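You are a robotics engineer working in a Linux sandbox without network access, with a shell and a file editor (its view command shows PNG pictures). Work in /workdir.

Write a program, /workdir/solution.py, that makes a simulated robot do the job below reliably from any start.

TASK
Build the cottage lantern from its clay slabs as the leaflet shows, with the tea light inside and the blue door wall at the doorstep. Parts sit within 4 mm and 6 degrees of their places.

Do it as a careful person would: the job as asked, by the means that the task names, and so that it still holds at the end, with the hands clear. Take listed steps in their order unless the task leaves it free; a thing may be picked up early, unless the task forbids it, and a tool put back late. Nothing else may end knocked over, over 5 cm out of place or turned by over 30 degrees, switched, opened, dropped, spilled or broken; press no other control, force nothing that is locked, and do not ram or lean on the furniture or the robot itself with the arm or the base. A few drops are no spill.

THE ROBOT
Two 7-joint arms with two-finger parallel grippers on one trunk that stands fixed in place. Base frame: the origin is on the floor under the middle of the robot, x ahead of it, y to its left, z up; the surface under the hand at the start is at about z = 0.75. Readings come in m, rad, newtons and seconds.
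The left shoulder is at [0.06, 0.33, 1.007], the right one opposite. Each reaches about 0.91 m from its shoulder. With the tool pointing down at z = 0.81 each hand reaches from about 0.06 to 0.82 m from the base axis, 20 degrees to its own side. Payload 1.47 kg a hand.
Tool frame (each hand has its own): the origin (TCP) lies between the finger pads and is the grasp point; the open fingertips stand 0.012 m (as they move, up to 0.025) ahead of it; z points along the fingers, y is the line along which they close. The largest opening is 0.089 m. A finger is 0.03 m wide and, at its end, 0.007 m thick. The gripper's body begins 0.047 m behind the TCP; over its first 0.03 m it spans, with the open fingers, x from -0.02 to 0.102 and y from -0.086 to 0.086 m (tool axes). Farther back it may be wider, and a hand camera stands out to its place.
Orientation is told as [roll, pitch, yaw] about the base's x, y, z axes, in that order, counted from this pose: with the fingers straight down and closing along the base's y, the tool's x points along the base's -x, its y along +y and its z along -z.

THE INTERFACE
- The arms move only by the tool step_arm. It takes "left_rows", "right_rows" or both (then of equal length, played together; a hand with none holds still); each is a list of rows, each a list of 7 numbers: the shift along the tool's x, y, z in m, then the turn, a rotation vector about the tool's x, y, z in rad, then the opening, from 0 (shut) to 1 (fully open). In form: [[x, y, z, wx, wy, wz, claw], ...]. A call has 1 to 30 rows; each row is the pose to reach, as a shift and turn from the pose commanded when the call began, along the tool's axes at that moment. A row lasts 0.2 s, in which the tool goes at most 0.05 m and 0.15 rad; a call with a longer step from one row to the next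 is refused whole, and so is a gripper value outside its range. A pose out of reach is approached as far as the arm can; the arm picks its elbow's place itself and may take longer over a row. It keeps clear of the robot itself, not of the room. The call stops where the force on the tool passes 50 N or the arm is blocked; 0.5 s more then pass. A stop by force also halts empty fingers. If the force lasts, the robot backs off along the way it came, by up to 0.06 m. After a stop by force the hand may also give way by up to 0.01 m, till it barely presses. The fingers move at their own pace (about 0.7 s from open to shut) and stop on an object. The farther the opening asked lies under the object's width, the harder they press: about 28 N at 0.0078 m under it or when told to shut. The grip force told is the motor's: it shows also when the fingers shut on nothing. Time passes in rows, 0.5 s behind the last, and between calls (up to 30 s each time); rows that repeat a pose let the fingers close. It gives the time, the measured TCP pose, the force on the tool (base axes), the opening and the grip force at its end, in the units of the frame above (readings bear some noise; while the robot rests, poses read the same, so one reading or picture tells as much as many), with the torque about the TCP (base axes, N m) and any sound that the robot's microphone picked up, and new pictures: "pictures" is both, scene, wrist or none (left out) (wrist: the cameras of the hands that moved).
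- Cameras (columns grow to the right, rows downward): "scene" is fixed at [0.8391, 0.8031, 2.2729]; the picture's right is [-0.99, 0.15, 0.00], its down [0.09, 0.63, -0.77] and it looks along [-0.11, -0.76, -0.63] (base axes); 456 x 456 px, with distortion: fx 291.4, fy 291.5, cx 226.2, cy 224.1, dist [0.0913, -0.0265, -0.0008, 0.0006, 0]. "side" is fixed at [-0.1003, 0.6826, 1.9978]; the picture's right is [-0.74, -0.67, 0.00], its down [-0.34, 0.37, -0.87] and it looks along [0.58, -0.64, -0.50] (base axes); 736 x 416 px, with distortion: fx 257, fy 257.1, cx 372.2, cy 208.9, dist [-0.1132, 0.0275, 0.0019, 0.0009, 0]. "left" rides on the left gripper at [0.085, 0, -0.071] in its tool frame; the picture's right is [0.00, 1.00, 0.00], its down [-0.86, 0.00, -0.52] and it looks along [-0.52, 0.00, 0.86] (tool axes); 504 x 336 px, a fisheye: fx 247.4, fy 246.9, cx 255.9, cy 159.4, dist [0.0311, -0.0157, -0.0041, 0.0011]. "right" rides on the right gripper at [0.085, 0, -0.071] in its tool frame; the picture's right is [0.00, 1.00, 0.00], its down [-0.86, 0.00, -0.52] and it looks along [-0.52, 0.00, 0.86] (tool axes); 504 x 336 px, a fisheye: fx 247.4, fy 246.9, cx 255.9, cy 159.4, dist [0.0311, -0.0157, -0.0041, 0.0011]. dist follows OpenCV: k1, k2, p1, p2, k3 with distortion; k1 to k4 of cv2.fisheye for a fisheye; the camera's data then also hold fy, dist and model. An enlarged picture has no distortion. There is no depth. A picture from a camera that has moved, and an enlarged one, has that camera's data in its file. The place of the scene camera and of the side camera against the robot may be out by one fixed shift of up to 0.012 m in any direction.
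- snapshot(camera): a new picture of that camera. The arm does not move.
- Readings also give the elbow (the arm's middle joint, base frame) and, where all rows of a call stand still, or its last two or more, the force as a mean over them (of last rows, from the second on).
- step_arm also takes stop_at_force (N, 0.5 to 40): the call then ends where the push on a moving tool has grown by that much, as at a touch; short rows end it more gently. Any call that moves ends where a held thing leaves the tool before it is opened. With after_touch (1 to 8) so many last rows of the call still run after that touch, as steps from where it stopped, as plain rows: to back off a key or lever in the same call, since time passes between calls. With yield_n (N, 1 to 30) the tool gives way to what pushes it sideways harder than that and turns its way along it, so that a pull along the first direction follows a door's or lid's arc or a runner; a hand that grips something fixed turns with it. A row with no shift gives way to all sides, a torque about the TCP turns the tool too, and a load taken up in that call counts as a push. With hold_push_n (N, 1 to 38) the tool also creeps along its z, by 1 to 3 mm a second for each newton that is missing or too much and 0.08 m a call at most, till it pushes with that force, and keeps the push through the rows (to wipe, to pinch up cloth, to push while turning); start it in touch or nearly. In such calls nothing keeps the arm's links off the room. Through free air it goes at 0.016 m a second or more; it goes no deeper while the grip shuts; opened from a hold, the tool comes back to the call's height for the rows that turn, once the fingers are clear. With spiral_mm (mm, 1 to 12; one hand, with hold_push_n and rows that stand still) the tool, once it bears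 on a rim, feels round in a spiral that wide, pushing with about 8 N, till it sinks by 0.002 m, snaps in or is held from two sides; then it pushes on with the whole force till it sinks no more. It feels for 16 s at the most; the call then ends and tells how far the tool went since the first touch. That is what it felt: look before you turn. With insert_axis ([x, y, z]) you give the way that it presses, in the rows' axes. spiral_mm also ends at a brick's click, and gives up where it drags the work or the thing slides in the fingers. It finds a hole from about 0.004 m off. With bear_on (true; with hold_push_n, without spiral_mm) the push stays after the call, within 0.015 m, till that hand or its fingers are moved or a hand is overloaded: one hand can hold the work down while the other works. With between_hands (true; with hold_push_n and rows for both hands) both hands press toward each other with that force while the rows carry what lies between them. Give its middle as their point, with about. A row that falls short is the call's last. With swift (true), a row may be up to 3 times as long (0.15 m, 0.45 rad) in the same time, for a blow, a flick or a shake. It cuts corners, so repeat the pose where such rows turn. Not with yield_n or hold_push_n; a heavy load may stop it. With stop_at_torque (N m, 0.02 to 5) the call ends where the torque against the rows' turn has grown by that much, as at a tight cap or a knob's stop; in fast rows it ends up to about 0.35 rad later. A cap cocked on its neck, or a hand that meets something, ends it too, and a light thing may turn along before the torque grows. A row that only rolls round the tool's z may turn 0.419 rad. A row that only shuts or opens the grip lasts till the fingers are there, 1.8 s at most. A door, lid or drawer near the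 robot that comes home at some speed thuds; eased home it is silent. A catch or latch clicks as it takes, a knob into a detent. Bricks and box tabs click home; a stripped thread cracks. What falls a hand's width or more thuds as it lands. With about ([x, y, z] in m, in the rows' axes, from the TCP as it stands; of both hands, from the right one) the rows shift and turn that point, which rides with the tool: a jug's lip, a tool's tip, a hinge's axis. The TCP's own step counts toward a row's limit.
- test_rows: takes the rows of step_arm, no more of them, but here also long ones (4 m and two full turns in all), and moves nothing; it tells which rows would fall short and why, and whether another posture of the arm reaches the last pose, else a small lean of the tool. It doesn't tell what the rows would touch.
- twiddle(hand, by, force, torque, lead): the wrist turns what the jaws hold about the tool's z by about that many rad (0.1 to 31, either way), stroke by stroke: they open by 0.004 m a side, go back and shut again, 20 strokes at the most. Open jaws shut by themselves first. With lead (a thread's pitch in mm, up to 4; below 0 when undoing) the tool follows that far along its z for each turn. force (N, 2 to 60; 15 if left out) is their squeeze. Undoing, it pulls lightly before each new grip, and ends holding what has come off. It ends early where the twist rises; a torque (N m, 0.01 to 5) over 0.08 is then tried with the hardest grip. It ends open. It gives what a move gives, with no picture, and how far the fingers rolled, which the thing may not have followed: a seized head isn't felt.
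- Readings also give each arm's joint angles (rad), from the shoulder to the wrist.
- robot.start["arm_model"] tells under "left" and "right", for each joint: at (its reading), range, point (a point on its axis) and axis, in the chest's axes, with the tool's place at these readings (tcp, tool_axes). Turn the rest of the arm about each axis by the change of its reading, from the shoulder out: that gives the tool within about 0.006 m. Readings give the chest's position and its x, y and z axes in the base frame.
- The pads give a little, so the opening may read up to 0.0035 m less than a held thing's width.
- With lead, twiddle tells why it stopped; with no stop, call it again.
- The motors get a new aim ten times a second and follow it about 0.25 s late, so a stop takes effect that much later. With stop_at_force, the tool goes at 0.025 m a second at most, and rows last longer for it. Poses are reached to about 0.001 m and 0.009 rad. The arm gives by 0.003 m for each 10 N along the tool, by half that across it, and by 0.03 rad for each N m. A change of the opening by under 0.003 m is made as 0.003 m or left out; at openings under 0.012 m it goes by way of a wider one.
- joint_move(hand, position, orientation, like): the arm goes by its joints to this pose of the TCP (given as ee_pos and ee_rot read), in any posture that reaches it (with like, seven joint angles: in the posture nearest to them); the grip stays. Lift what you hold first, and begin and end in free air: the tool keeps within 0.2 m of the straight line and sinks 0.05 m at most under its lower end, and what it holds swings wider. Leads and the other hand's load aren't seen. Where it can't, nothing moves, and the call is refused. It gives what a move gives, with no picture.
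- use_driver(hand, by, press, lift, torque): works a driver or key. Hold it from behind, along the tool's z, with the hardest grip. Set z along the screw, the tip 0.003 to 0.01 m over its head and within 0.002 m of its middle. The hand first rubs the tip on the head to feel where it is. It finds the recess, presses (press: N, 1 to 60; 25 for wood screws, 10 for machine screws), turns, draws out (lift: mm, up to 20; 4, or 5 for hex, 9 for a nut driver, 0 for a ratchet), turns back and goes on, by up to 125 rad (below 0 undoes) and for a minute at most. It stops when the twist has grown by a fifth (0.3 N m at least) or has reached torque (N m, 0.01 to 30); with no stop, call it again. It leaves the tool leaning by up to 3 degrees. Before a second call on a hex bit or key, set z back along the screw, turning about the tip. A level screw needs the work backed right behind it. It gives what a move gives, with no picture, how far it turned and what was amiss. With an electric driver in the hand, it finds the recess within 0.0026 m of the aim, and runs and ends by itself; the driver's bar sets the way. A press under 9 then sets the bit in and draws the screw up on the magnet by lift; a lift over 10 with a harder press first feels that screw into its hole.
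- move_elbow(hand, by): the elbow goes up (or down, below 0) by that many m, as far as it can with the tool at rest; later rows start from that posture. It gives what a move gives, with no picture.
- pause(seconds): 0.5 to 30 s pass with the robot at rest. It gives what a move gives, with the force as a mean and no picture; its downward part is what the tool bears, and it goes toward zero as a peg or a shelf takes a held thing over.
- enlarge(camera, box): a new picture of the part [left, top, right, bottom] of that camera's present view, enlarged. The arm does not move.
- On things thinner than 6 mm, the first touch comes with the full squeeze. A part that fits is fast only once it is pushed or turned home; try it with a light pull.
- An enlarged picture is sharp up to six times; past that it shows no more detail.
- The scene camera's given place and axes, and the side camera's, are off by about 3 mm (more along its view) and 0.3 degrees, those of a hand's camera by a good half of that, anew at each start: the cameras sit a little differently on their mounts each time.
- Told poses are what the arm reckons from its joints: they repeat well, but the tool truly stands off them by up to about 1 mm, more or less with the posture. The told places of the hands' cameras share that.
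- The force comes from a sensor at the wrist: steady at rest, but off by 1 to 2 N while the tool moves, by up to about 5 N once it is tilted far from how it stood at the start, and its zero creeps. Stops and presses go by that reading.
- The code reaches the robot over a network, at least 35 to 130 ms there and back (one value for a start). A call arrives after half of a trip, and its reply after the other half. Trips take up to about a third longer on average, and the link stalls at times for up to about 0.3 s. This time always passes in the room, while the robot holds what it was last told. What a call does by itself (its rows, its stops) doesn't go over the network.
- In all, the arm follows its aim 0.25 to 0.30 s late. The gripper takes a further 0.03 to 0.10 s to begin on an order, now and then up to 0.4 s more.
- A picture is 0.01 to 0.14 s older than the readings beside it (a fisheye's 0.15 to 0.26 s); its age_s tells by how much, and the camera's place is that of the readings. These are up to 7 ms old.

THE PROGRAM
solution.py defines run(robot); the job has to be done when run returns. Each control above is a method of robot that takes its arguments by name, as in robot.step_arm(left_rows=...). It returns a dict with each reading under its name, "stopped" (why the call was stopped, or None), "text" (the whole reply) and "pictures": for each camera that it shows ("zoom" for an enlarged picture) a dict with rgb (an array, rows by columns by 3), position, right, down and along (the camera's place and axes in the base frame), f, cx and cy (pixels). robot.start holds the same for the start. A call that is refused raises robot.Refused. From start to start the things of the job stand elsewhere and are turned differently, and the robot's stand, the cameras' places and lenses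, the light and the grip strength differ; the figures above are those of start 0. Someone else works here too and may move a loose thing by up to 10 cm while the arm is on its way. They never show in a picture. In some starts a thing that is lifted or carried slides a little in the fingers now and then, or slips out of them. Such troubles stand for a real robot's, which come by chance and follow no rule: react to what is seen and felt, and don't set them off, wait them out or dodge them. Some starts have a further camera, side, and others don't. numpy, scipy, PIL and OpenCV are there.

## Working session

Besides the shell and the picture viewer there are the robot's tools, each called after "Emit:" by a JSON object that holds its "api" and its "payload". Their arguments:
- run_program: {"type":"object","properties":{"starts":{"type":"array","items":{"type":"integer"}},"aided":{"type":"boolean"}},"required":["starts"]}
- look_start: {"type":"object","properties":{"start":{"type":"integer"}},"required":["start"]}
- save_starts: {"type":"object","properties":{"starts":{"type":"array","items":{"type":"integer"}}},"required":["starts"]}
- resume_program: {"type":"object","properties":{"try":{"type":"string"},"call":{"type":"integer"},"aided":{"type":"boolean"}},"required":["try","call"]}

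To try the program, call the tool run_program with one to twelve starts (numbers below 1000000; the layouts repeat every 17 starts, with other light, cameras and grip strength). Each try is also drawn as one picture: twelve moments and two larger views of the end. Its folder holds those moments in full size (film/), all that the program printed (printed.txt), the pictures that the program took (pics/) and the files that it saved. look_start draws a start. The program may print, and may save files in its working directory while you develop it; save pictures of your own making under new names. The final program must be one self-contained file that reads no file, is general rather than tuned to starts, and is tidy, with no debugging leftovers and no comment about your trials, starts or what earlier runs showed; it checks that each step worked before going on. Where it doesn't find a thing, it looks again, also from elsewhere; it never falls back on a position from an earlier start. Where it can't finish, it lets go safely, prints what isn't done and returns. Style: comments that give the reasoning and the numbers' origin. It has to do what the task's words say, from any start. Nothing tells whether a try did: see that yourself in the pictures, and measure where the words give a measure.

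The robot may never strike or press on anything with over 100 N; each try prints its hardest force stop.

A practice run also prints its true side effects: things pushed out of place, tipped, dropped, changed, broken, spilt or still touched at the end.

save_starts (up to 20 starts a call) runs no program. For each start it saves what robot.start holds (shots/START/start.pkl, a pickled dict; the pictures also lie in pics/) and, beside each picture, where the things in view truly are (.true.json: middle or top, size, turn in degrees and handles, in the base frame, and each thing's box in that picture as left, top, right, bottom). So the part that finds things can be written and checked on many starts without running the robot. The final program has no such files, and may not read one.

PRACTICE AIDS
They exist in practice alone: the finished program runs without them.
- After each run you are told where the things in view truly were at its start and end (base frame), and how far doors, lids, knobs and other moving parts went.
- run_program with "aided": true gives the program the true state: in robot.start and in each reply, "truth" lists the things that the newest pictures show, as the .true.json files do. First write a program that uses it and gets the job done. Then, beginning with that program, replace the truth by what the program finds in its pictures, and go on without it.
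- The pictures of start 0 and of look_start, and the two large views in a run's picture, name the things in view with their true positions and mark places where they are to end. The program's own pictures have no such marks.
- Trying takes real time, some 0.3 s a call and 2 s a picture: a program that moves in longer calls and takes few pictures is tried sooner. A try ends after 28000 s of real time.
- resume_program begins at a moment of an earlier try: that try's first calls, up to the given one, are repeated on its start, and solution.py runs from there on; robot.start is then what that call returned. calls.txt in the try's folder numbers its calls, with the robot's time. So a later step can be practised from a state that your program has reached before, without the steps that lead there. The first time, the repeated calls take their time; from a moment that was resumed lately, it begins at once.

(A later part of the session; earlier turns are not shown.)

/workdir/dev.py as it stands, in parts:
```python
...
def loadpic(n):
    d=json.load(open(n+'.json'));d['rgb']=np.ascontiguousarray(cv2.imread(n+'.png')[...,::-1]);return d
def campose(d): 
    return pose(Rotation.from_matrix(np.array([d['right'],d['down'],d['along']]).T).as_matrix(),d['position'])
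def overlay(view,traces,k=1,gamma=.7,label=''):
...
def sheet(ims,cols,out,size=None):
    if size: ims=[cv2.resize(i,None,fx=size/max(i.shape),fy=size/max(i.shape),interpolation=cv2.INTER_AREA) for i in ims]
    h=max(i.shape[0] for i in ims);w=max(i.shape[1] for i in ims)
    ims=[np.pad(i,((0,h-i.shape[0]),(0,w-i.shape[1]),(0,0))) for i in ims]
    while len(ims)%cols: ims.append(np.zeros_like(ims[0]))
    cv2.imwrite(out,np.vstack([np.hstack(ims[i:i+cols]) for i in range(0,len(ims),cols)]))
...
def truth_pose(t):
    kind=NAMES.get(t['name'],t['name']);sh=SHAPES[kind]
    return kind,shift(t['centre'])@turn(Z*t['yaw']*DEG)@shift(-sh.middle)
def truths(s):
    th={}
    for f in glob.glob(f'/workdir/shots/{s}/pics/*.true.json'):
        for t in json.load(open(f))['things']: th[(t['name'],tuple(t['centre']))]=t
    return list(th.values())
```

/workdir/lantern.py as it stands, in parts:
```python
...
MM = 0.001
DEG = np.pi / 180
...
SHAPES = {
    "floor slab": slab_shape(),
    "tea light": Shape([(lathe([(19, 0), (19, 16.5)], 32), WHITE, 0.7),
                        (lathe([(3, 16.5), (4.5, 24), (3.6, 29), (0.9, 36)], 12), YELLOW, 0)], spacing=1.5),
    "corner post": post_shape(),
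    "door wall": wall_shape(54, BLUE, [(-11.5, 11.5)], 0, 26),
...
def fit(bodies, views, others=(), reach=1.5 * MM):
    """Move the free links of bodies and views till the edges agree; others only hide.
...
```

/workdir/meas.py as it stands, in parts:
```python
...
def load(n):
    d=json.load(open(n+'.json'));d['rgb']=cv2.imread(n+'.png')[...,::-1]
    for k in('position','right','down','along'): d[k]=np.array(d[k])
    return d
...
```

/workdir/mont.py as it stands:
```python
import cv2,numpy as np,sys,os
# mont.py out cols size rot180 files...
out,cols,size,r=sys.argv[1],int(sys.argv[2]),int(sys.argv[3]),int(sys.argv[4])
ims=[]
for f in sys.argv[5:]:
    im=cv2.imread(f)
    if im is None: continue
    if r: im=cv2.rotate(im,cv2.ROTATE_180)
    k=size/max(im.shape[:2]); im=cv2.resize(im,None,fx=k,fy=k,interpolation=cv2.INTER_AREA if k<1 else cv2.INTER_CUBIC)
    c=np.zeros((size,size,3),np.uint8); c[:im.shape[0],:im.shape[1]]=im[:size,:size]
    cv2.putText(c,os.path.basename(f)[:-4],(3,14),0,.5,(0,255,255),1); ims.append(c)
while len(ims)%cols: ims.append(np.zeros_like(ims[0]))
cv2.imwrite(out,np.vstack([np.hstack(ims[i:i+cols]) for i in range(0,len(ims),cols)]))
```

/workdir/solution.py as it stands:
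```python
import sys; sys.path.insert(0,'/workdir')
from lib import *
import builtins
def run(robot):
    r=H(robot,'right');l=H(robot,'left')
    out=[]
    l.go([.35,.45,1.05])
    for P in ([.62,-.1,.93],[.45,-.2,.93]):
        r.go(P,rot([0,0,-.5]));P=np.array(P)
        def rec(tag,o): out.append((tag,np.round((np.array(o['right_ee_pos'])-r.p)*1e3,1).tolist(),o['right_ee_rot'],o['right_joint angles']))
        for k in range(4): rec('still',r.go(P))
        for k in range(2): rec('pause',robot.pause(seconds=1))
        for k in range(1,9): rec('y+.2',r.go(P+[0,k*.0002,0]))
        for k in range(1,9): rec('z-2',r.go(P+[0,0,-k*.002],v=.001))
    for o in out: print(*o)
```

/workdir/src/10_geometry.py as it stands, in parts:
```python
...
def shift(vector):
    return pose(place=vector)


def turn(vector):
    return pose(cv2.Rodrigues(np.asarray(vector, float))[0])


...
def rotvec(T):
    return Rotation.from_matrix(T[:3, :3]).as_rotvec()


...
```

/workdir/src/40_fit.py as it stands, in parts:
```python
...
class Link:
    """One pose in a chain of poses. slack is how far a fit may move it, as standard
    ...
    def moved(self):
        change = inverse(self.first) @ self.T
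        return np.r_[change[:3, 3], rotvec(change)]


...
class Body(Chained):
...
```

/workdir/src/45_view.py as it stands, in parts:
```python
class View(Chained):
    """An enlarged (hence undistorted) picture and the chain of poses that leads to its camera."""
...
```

```bash
cd /workdir && ls runs/003_start0 runs/005_start0 runs/006_start11 runs/006_start2 runs/004_start0 shots/0/pics start0/pics | tr '\n' ' ' ; python -c "
import json
d=json.load(open('shots/0/pics/000_scene.true.json'));print(json.dumps(d)[:2500])"
```

```text
runs/003_start0: beam0.json beam0.png beam1.json beam1.png beam2.json beam2.png beam3.json beam3.png calls.txt chim0.json chim0.png chim1.json chim1.png chim2.json chim2.png chim3.json chim3.png door0.json door0.png door1.json door1.png door2.json door2.png film film.png gable0.json gable0.png gable1.json gable1.png gable2.json gable2.png leaf00.json leaf00.png leaf01.json leaf01.png leaf02.json leaf02.png leaf03.json leaf03.png leaf04.json leaf04.png leaf05.json leaf05.png leaf06.json leaf06.png leaf07.json leaf07.png leaf08.json leaf08.png leaf09.json leaf09.png leaf10.json leaf10.png leaf11.json leaf11.png long0.json long0.png long1.json long1.png long2.json long2.png lying0.json lying0.png lying1.json lying1.png lying2.json lying2.png lying3.json lying3.png pics post0.json post0.png post1.json post1.png post2.json post2.png post3.json post3.png pot0.json pot0.png pot1.json pot1.png pot2.json pot2.png pot3.json pot3.png printed.txt roof0.json roof0.png roof1.json roof1.png roof2.json roof2.png roof3.json roof3.png short0.json short0.png short1.json short1.png short2.json short2.png slab0.json slab0.png slab1.json slab1.png slab2.json slab2.png slab3.json slab3.png solution.py tea0.json tea0.png tea1.json tea1.png tea2.json tea2.png tea3.json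 tea3.png win0.json win0.png win1.json win1.png win2.json win2.png  runs/004_start0: calls.txt film film.png gall_0_0.25.json gall_0_0.25.png gall_0_0.5.json gall_0_0.5.png gall_0_0.json gall_0_0.png gall_0_1.json gall_0_1.png gall_1_0.json gall_1_0.png gall_1_1.json gall_1_1.png gall_2_0.25.json gall_2_0.25.png gall_2_0.json gall_2_0.png gall_2_1.json gall_2_1.png gtip_0_0.25.json gtip_0_0.25.png gtip_0_0.5.json gtip_0_0.5.png gtip_0_0.json gtip_0_0.png gtip_0_1.json gtip_0_1.png gtip_1_0.json gtip_1_0.png gtip_1_1.json gtip_1_1.png gtip_2_0.25.json gtip_2_0.25.png gtip_2_0.json gtip_2_0.png gtip_2_1.json gtip_2_1.png pics printed.txt solution.py  runs/005_start0: beamend.json beamend.png beamend2.json beamend2.png beamside.json beamside.png calls.txt chim.json chim.png chim1.json chim1.png door.json door.png film film.png gable.json gable.png gabletop.json gabletop.png lyA.json lyA.png lyB.json lyB.png lyC.json lyC.png pics pot.json pot.png pottop.json pottop.png printed.txt ptop.json ptop.png rec.json rec.png rec1.json rec1.png roof.json roof.png roof1.json roof1.png short.json short.png shortend.json shortend.png shorttop.json shorttop.png slab.json slab.png sock.json sock.png sock1.json sock1.png solution.py tea.json tea.png win.json win.png  runs/006_start11: calls.txt film film.png pics post2_-1.json post2_-1.png post2_1.json post2_1.png post4_-1.json post4_-1.png post4_1.json post4_1.png postx2_-1.json postx2_-1.png postx2_1.json postx2_1.png postx4_-1.json postx4_-1.png postx4_1.json postx4_1.png pot.json pot.png pot1.json pot1.png pot2.json pot2.png printed.txt solution.py  runs/006_start2: beam-1.json beam-1.png beam.json beam.png beam1.json beam1.png calls.txt film film.png pics post3_-1.json post3_-1.png post3_1.json post3_1.png postx3_-1.json postx3_-1.png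 postx3_1.json postx3_1.png printed.txt solution.py  shots/0/pics: 000_left.json 000_left.png 000_left.true.json 000_right.json 000_right.png 000_right.true.json 000_scene.json 000_scene.png 000_scene.true.json 000_side.json 000_side.png 000_side.true.json  start0/pics: 000_left.json 000_left.png 000_right.json 000_right.png 000_scene.json 000_scene.png 000_side.json 000_side.png {"time_s": 0.0, "things": [{"name": "green floor slab", "centre": [0.62, -0.076, 0.773], "size": [0.184, 0.148, 0.026], "yaw": -90.0, "tilt": 0, "foot_top_z": [0.76, 0.786], "box": [228, 311, 260, 347]}, {"name": "battery tea light", "centre": [0.481, -0.153, 0.778], "size": [0.038, 0.038, 0.036], "yaw": 165.0, "tilt": 0, "foot_top_z": [0.76, 0.796], "box": [260, 310, 268, 317]}, {"name": "brown corner post", "centre": [0.532, -0.466, 0.806], "size": [0.024, 0.024, 0.092], "yaw": -31.0, "tilt": 0, "foot_top_z": [0.76, 0.852], "box": [243, 264, 248, 276]}, {"name": "brown corner post", "centre": [0.397, -0.199, 0.796], "size": [0.024, 0.024, 0.092], "yaw": 54.0, "tilt": 0, "foot_top_z": [0.75, 0.842], "box": [273, 296, 280, 309]}, {"name": "brown corner post", "centre": [0.535, -0.21, 0.806], "size": [0.024, 0.024, 0.092], "yaw": -40.0, "tilt": 0, "foot_top_z": [0.76, 0.852], "box": [250, 296, 256, 310]}, {"name": "brown corner post", "centre": [0.718, -0.551, 0.762], "size": [0.024, 0.024, 0.092], "yaw": -7.0, "tilt": 90, "foot_top_z": [0.75, 0.774], "box": [214, 262, 218, 275]}, {"name": "door wall", "centre": [0.537, 0.119, 0.779], "size": [0.108, 0.008, 0.038], "yaw": -90.0, "tilt": 0, "foot_top_z": [0.76, 0.798], "box": [263, 349, 271, 374]}, {"name": "long grey wall", "centre": [0.467, 0.12, 0.779], "size": [0.108, 0.008, 0.038], "yaw": -90.0, "tilt": 0, "foot_top_z": [0.76, 0.798], "box":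 [276, 348, 284, 373]}, {"name": "short grey wall", "centre": [0.467, 0.25, 0.779], "size": [0.068, 0.008, 0.038], "yaw": -90.0, "tilt": 0, "foot_top_z": [0.76, 0.798], "box": [284, 378, 292, 397]}, {"name": "short grey wall", "centre": [0.537, 0.249, 0.779], "size": [0.068, 0.008, 0.038], "yaw": -90.0, "tilt": 0, "foot_top_z": [0.76, 0.798], "box": [271, 380, 277, 399]}, {"name": "window wall", "centre": [0.607, 0.119, 0.779], "size": [0.108, 0.008, 0.038], "yaw": -90.0, "tilt": 0, "foot_top_z": [0.76, 0.798], "box": [250, 351, 257, 376]}, {"name": "window wall", "centre": [0.677, 0.118, 0.779], "size": [0.108, 0.008, 0.038], "yaw": -90.0, "tilt": 0, "foot_top_z": [0.76, 0.798], "box": [237, 352, 242, 378]}, {"name": "gable wall", "centre": [0.607, 0.249, 0.795], "size": [0.068, 0.008, 0.071], "yaw": -90.0, "tilt": 0, "foot_top_z": [0.76, 0.831], "box": [256, 381, 262, 401]}, {"name": "gable wall", "centre": [0.677, 0.248, 0.795], "size": [0.068, 0.008, 0.071], "yaw": -90.0, "tilt": 0, "foot_top_z": [0.76, 0.831], "box": [242, 383, 247, 403]}, {"name": "ridge beam",
```

View /workdir/start0/pics/000_side.png

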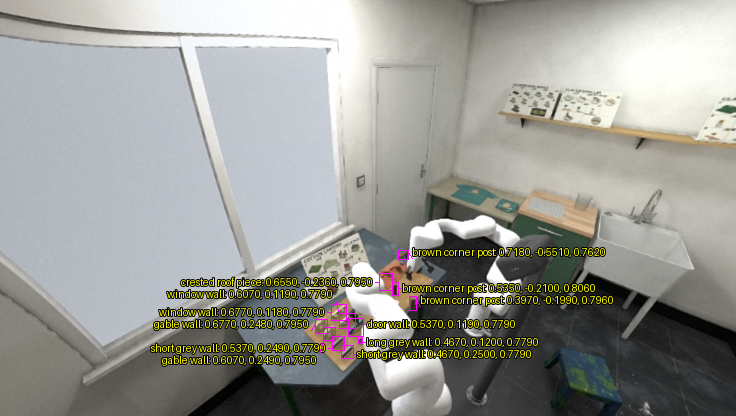

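```bash
cd /workdir && python mont.py v/a.png 4 380 0 runs/003_start0/leaf0{0,1,2,3,4,5,6,7,8,9}.png runs/003_start0/leaf1{0,1}.png && python mont.py v/b.png 5 300 1 runs/005_start0/{beamend,beamend2,beamside,chim,chim1,door,gable,gabletop,pot,pottop,ptop,roof,roof1,short,shortend,shorttop,slab,tea,win,sock}.png
```

```text
(no output)
```

View /workdir/v/a.png

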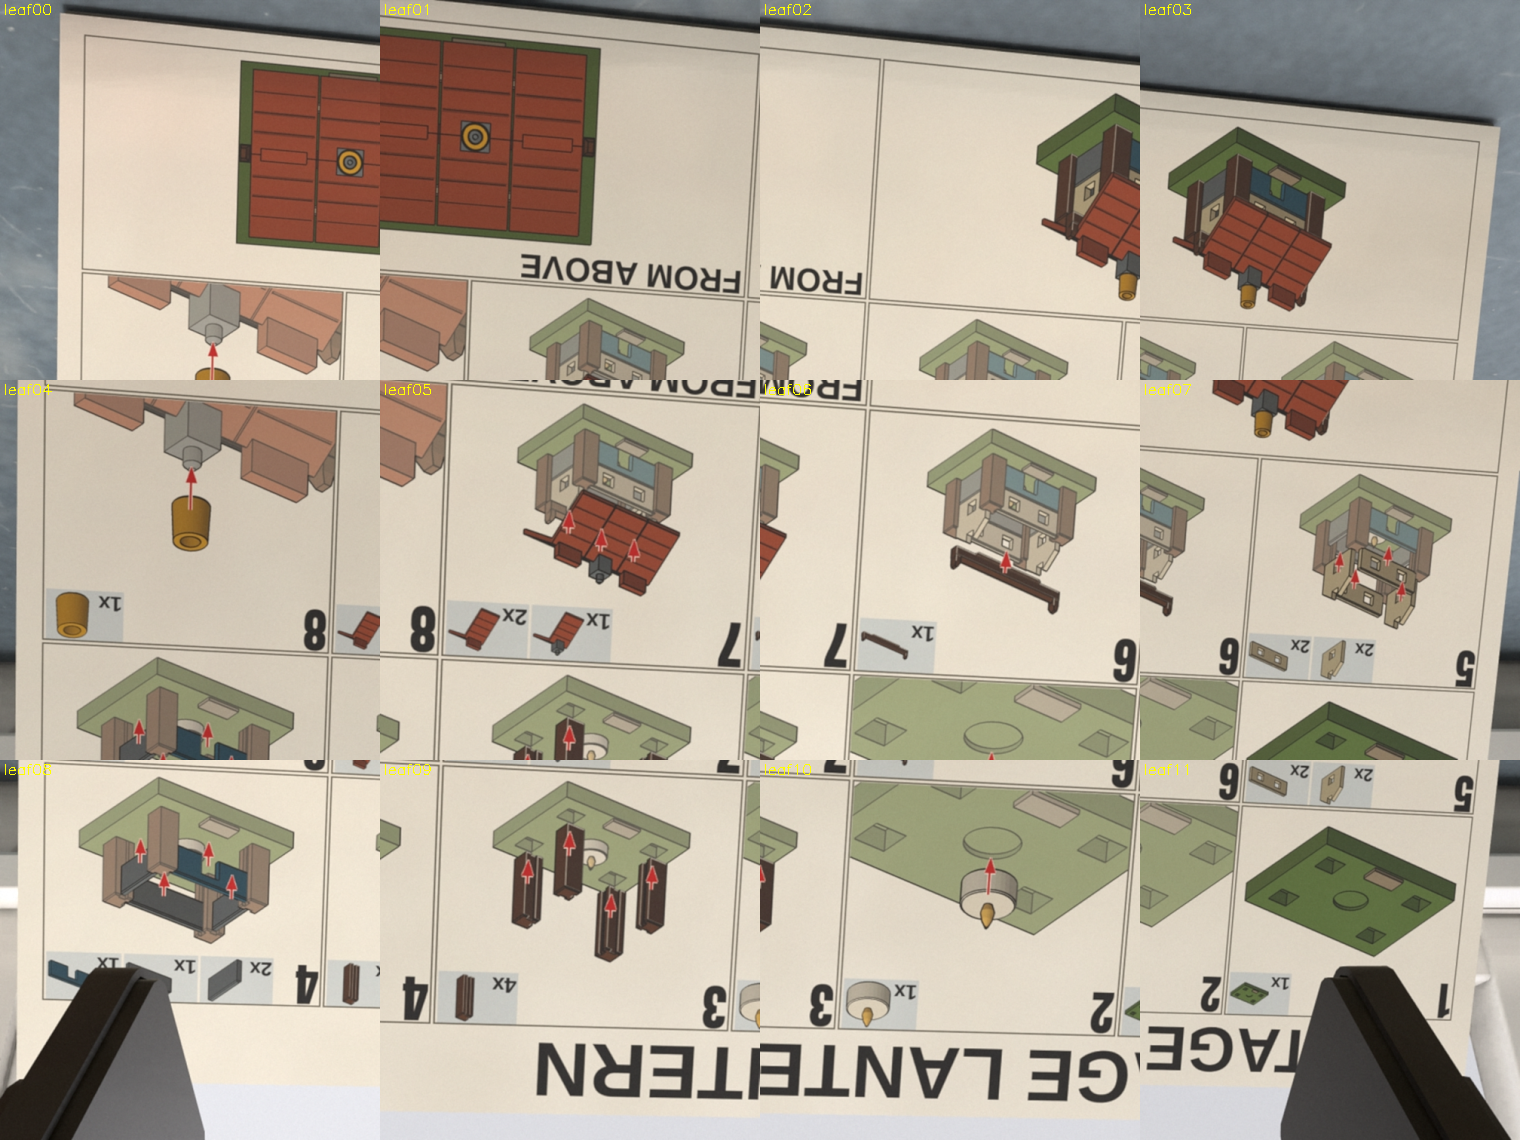

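View /workdir/v/b.png

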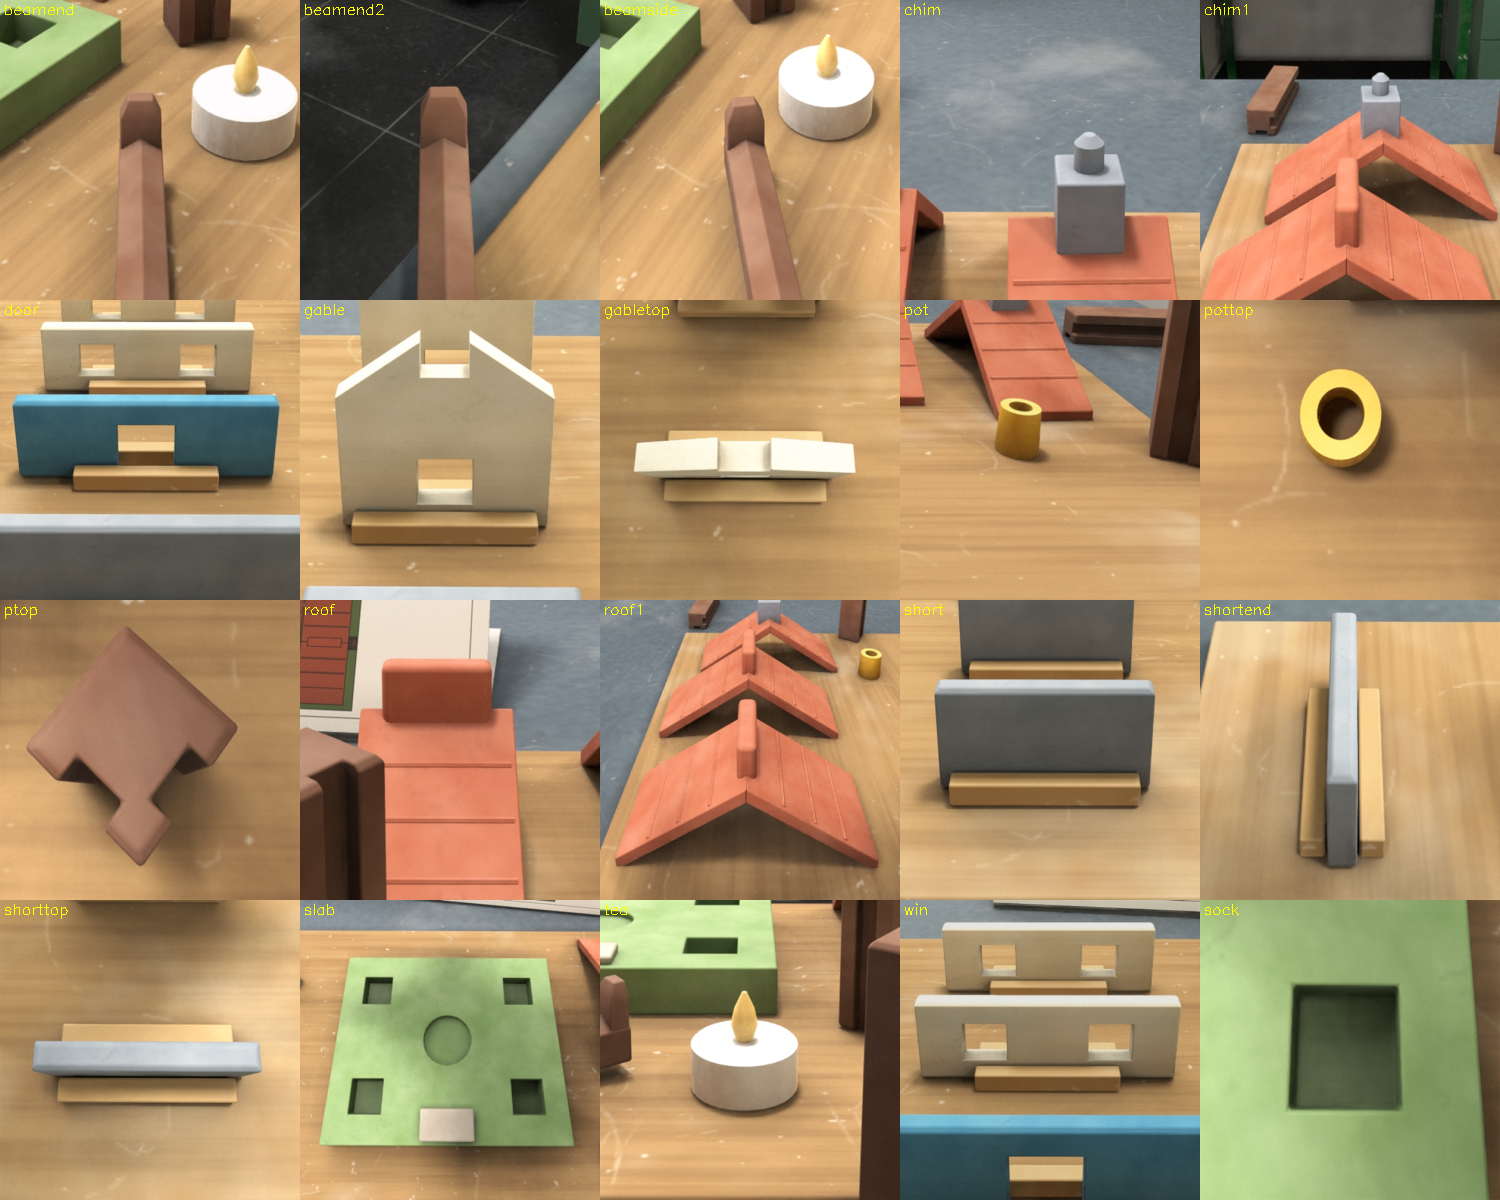

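```bash
cd /workdir && cat > t2.py <<'E'
from dev import *
import time,sys
np.set_printoptions(precision=2,suppress=True,linewidth=150)
mount=Link(np.eye(4),[2,2,2,.2,.2,.2])
names=[f[:-5] for f in sorted(glob.glob('runs/003_start0/*.json')+glob.glob('runs/005_start0/*.json')) if 'leaf' not in f and not f.endswith(('door2.json','long2.json','short2.json','win2.json','gable2.json'))]
views=[]
for n in names:
    d=loadpic(n);v=View(d,[Link(campose(d),[.3,.3,.3,.05,.05,.05]),mount]);v.name=n;views.append(v)
print(len(views))
B=[]
for t in truths(0):
    if t['tilt']==0:
        k,T=truth_pose(t);b=Body(SHAPES[k],Link(T,[.5,.5,.1,.05,.05,.5]));b.kind=k;B.append(b)
    else: print(t)
for t in truths(0): print(t['name'],t['centre'],t['size'],t['yaw'])
E
python t2.py; grep -n "" runs/003_start0/solution.py | head -40; cat runs/005_start0/solution.py
```

```text
68
{'name': 'brown corner post', 'centre': [0.718, -0.551, 0.762], 'size': [0.024, 0.024, 0.092], 'yaw': -7.0, 'tilt': 90, 'foot_top_z': [0.75, 0.774], 'box': [1, 200, 25, 219]}
green floor slab [0.62, -0.076, 0.773] [0.184, 0.148, 0.026] -90.0
battery tea light [0.481, -0.153, 0.778] [0.038, 0.038, 0.036] 165.0
brown corner post [0.532, -0.466, 0.806] [0.024, 0.024, 0.092] -31.0
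brown corner post [0.397, -0.199, 0.796] [0.024, 0.024, 0.092] 54.0
brown corner post [0.535, -0.21, 0.806] [0.024, 0.024, 0.092] -40.0
brown corner post [0.718, -0.551, 0.762] [0.024, 0.024, 0.092] -7.0
door wall [0.537, 0.119, 0.779] [0.108, 0.008, 0.038] -90.0
long grey wall [0.467, 0.12, 0.779] [0.108, 0.008, 0.038] -90.0
short grey wall [0.467, 0.25, 0.779] [0.068, 0.008, 0.038] -90.0
short grey wall [0.537, 0.249, 0.779] [0.068, 0.008, 0.038] -90.0
window wall [0.607, 0.119, 0.779] [0.108, 0.008, 0.038] -90.0
window wall [0.677, 0.118, 0.779] [0.108, 0.008, 0.038] -90.0
gable wall [0.607, 0.249, 0.795] [0.068, 0.008, 0.071] -90.0
gable wall [0.677, 0.248, 0.795] [0.068, 0.008, 0.071] -90.0
ridge beam [0.445, -0.033, 0.778] [0.182, 0.014, 0.036] -56.0
crested roof piece [0.655, -0.236, 0.795] [0.054, 0.136, 0.071] -90.0
1:import sys; sys.path.insert(0,'/workdir')
2:from lib import *
3:def run(robot):
4:    r=H(robot,'right');l=H(robot,'left')
5:    l.go([.35,.45,1.05])
6:    o=r.go([.66,-.08,1.06],rot([0,-.6,0]),pictures='wrist')
7:    k=0
8:    for y in (30,90,150):
9:        for x in (130,190,250,310):
10:            o=robot.enlarge(camera='right',box=[x,y,x+84,y+84]); save(o['pictures']['zoom'],f'leaf{k:02d}');k+=1
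11:    T=dict(slab=([.62,-.076,.78],.24),tea=([.481,-.153,.778],.07),post=([.535,-.21,.806],.12),beam=([.445,-.033,.778],.2),roof=([.655,-.236,.795],.16),
12:      chim=([.655,-.396,.81],.16),pot=([.53,-.385,.77],.07),lying=([.718,-.551,.762],.12))
13:    for j,(yaw,pitch) in enumerate([(0,0),(0,-.6),(1.4,-.5),(-1.2,-.5)]):
14:        for n,(P,sz) in T.items():
15:            r.go([r.p[0],r.p[1],max(r.p[2],.98)])
16:            r.aim(P,.27 if pitch==0 else .38,yaw,pitch)
17:            r.zoom(P,sz,f'{n}{j}')
18:    r.go([r.p[0],r.p[1],1.05]);r.go([.35,-.45,1.05],rot([0,0,0]))
19:    T=dict(door=([.537,.119,.779],.13),long=([.467,.12,.779],.13),short=([.467,.25,.779],.1),win=([.607,.119,.779],.13),gable=([.607,.249,.795],.1))
20:    for j,(yaw,pitch) in enumerate([(0,0),(0,-.6),(-1.4,-.5)]):
21:        for n,(P,sz) in T.items():
22:            l.aim(P,.27 if pitch==0 else .38,yaw,pitch)
23:            l.zoom(P,sz,f'{n}{j}')
import sys; sys.path.insert(0,'/workdir')
from lib import *
def run(robot):
    r=H(robot,'right');l=H(robot,'left')
    def shot(h,n,P,sz,dist,yaw,pitch,off=.45):
        h.go([h.p[0],h.p[1],max(h.p[2],.97)])
        h.aim(P,dist,yaw,pitch,off=off);h.go(h.p)
        h.zoom(P,sz,n)
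    l.go([.35,.45,1.05])
    shot(r,'ptop',[.535,-.21,.852],.04,.13,0,0,.5)
    shot(r,'sock',[.58,-.136,.782],.05,.19,0,0,.5)
    shot(r,'sock1',[.58,-.136,.782],.05,.22,0,-.4,.2)
    shot(r,'rec',[.62,-.076,.782],.06,.19,0,0,.5)
    shot(r,'rec1',[.62,-.076,.782],.06,.22,0,-.5,.2)
    shot(r,'slab',[.62,-.076,.782],.21,.26,0,.2,.3)
    shot(r,'tea',[.481,-.153,.778],.05,.3,0,-.8,.2)
    shot(r,'pot',[.53,-.385,.772],.05,.3,0,-.8,.2)
    shot(r,'pottop',[.53,-.385,.785],.05,.19,0,0,.5)
    shot(r,'chim',[.655,-.396,.83],.07,.3,0,-.8,.2)
    shot(r,'roof',[.655,-.236,.80],.1,.3,0,-.8,.2)
    shot(r,'chim1',[.655,-.396,.81],.16,.3,-1.57,-.7,.2)
    shot(r,'roof1',[.655,-.236,.79],.16,.3,-1.57,-.7,.2)
    shot(r,'lyA',[.712,-.597,.762],.05,.3,-1.3,-.3,.2)
    shot(r,'lyB',[.724,-.505,.762],.05,.3,-1.3,-.6,.2)
    shot(r,'lyC',[.718,-.551,.762],.11,.3,0,-.8,.2)
    shot(r,'beamend',[.496,-.108,.778],.05,.28,-.98,-.6,.2)
    shot(r,'beamside',[.496,-.108,.778],.06,.3,-2.55,-.6,.2)
    r.go([r.p[0],r.p[1],1.05]);r.go([.35,-.45,1.05],rot([0,0,0]))
    shot(l,'gable',[.607,.249,.795],.085,.27,0,-.6,.2)
    shot(l,'gabletop',[.607,.249,.82],.085,.18,0,0,.5)
    shot(l,'door',[.537,.119,.779],.12,.27,0,-.6,.2)
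    shot(l,'win',[.607,.119,.779],.12,.27,0,-.6,.2)
    shot(l,'short',[.467,.25,.779],.085,.27,0,-.6,.2)
    shot(l,'shorttop',[.467,.25,.798],.085,.18,0,0,.5)
    shot(l,'shortend',[.467,.25,.779],.06,.25,1.57,-.4,.2)
    shot(l,'beamend2',[.394,.042,.778],.05,.25,2.16,-.5,.2)
```

```bash
cd /workdir && cat > t2.py <<'E'
from dev import *
import time,sys
np.set_printoptions(precision=2,suppress=True,linewidth=150)
mounts={s:Link(np.eye(4),[2,2,2,.2,.2,.2]) for s in 'lr'}
names=[f[:-5] for f in sorted(glob.glob('runs/003_start0/*.json')+glob.glob('runs/005_start0/*.json')) if 'leaf' not in f and not f.endswith(('door2.json','long2.json','short2.json','win2.json','gable2.json'))]
views=[]
for n in names:
    b=os.path.basename(n);side='l' if b.startswith(('door','long','short','win','gable','beamend2')) else 'r'
    d=loadpic(n);v=View(d,[Link(campose(d),[.3,.3,.3,.05,.05,.05]),mounts[side]]);v.name=n[7:9]+b;views.append(v)
B=[]
def add(k,T,s=.5,a=.5):
    b=Body(SHAPES[k],Link(T,[s,s,.05,.02,.02,a]));b.kind=k;B.append(b)
for t in truths(0):
    if t['tilt']==0: add(*truth_pose(t))
add('crested roof',shift([.645,-.316,.76])@turn(-Z*90*DEG),5,2)
add('chimney roof',shift([.635,-.41,.76])@turn(-Z*90*DEG),5,2)
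add('chimney pot',shift([.53,-.38,.76]),5,.1)
fit(B[:-3],views,[],reach=3*MM)
for m in mounts.values(): print(m.moved()*1e3)
fixed=[View(dict(f=v.f,cx=v.centre[0],cy=v.centre[1],rgb=v.rgb),[v.T]) for v in views]
for b in B[-3:]:
    best=[];T0=b.T
    for dx in (-.012,0,.012):
        for dy in (-.012,0,.012):
            b.chain=[Link(shift([dx,dy,0])@T0,[5,5,.05,.02,.02,2])];fit([b],fixed,B[:-3],reach=6*MM);best.append((b.support,b.T))
    s,T=max(best,key=lambda x:x[0]);b.chain=[Link(T,[5,5,.05,.02,.02,2])];print(b.kind,s,T[:3,3]*1e3,rotvec(T)/DEG)
tr=fit(B,views,[],reach=1.5*MM)
for b in B: print(b.kind,b.chain[0].moved()*1e3,round(b.support,2))
import pickle;pickle.dump(dict(B=[(b.kind,b.T) for b in B],V=[(n,v.T) for n,v in zip(names,views)]),open('cal0.pkl','wb'))
want=sys.argv[2:]
sheet([overlay(v,tr,label=v.name) for v in views if v.name in want],3,sys.argv[1])
E
python t2.py v/a.png 3_chim1 3_chim2 5_chim 5_chim1 5_roof 5_roof1 3_roof2 3_roof3 3_chim3 2>&1 | tail -30; python - <<'E'
print('runs/003_start0/x'[7:9])
E
```

```text
[-0.18 -1.42 -3.28 -1.15 -0.32 -0.21]
[-0.76 -1.11 -1.99 -1.57 -2.72  0.23]
crested roof 0.44593502147632796 [ 654.25 -325.7   760.31] [ -0.01  -0.01 -90.8 ]
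chimney roof 0.3805014857717056 [ 634.42 -412.52  760.24] [ -0.     0.01 -89.17]
chimney pot 0.534413286916093 [ 535.69 -384.94  760.06] [ 0.    0.   -1.27]
floor slab [-0.6   1.   -0.33  0.22  0.46 -5.02] 0.75
tea light [-0.48 -0.27  0.22  0.05  0.2   0.41] 0.7
corner post [ 0.32  0.65 -0.03 -0.03  0.08  9.85] 0.72
corner post [ 0.54  0.16  0.02 -0.1  -0.14 18.88] 0.77
corner post [-0.27  0.78 -0.1  -0.19  0.04  1.36] 0.76
door wall [-1.42 -0.25 -0.    0.74 -0.12 -6.67] 0.53
long grey wall [-0.76 -0.35 -0.05  0.43  0.02 -4.86] 0.66
short grey wall [-0.87  0.49  0.   -0.14 -0.01 -7.17] 0.63
short grey wall [-1.42  3.09  0.04  0.04 -0.01 -6.2 ] 0.61
window wall [-0.97  0.1   0.12  0.46  0.01 -7.61] 0.5
window wall [-1.47 -0.49 -0.17 -0.07  0.01 -7.58] 0.51
gable wall [-0.97  0.5  -0.07 -0.28  0.   -5.3 ] 0.53
gable wall [-1.53  0.45  0.03 -0.16 -0.04 -2.25] 0.51
ridge beam [-0.52  0.3   0.08 -0.07  0.72  6.85] 0.38
crested roof [-0.09 -0.04  0.22  0.51  0.08 -7.12] 0.58
crested roof [ 0.4   0.15 -0.13 -0.36  0.18  5.05] 0.6
chimney roof [ 0.73  0.44 -0.02  0.02 -0.09  4.65] 0.56
chimney pot [ 0.39 -0.51  0.07  0.03  0.09  9.94] 0.79
3_
```

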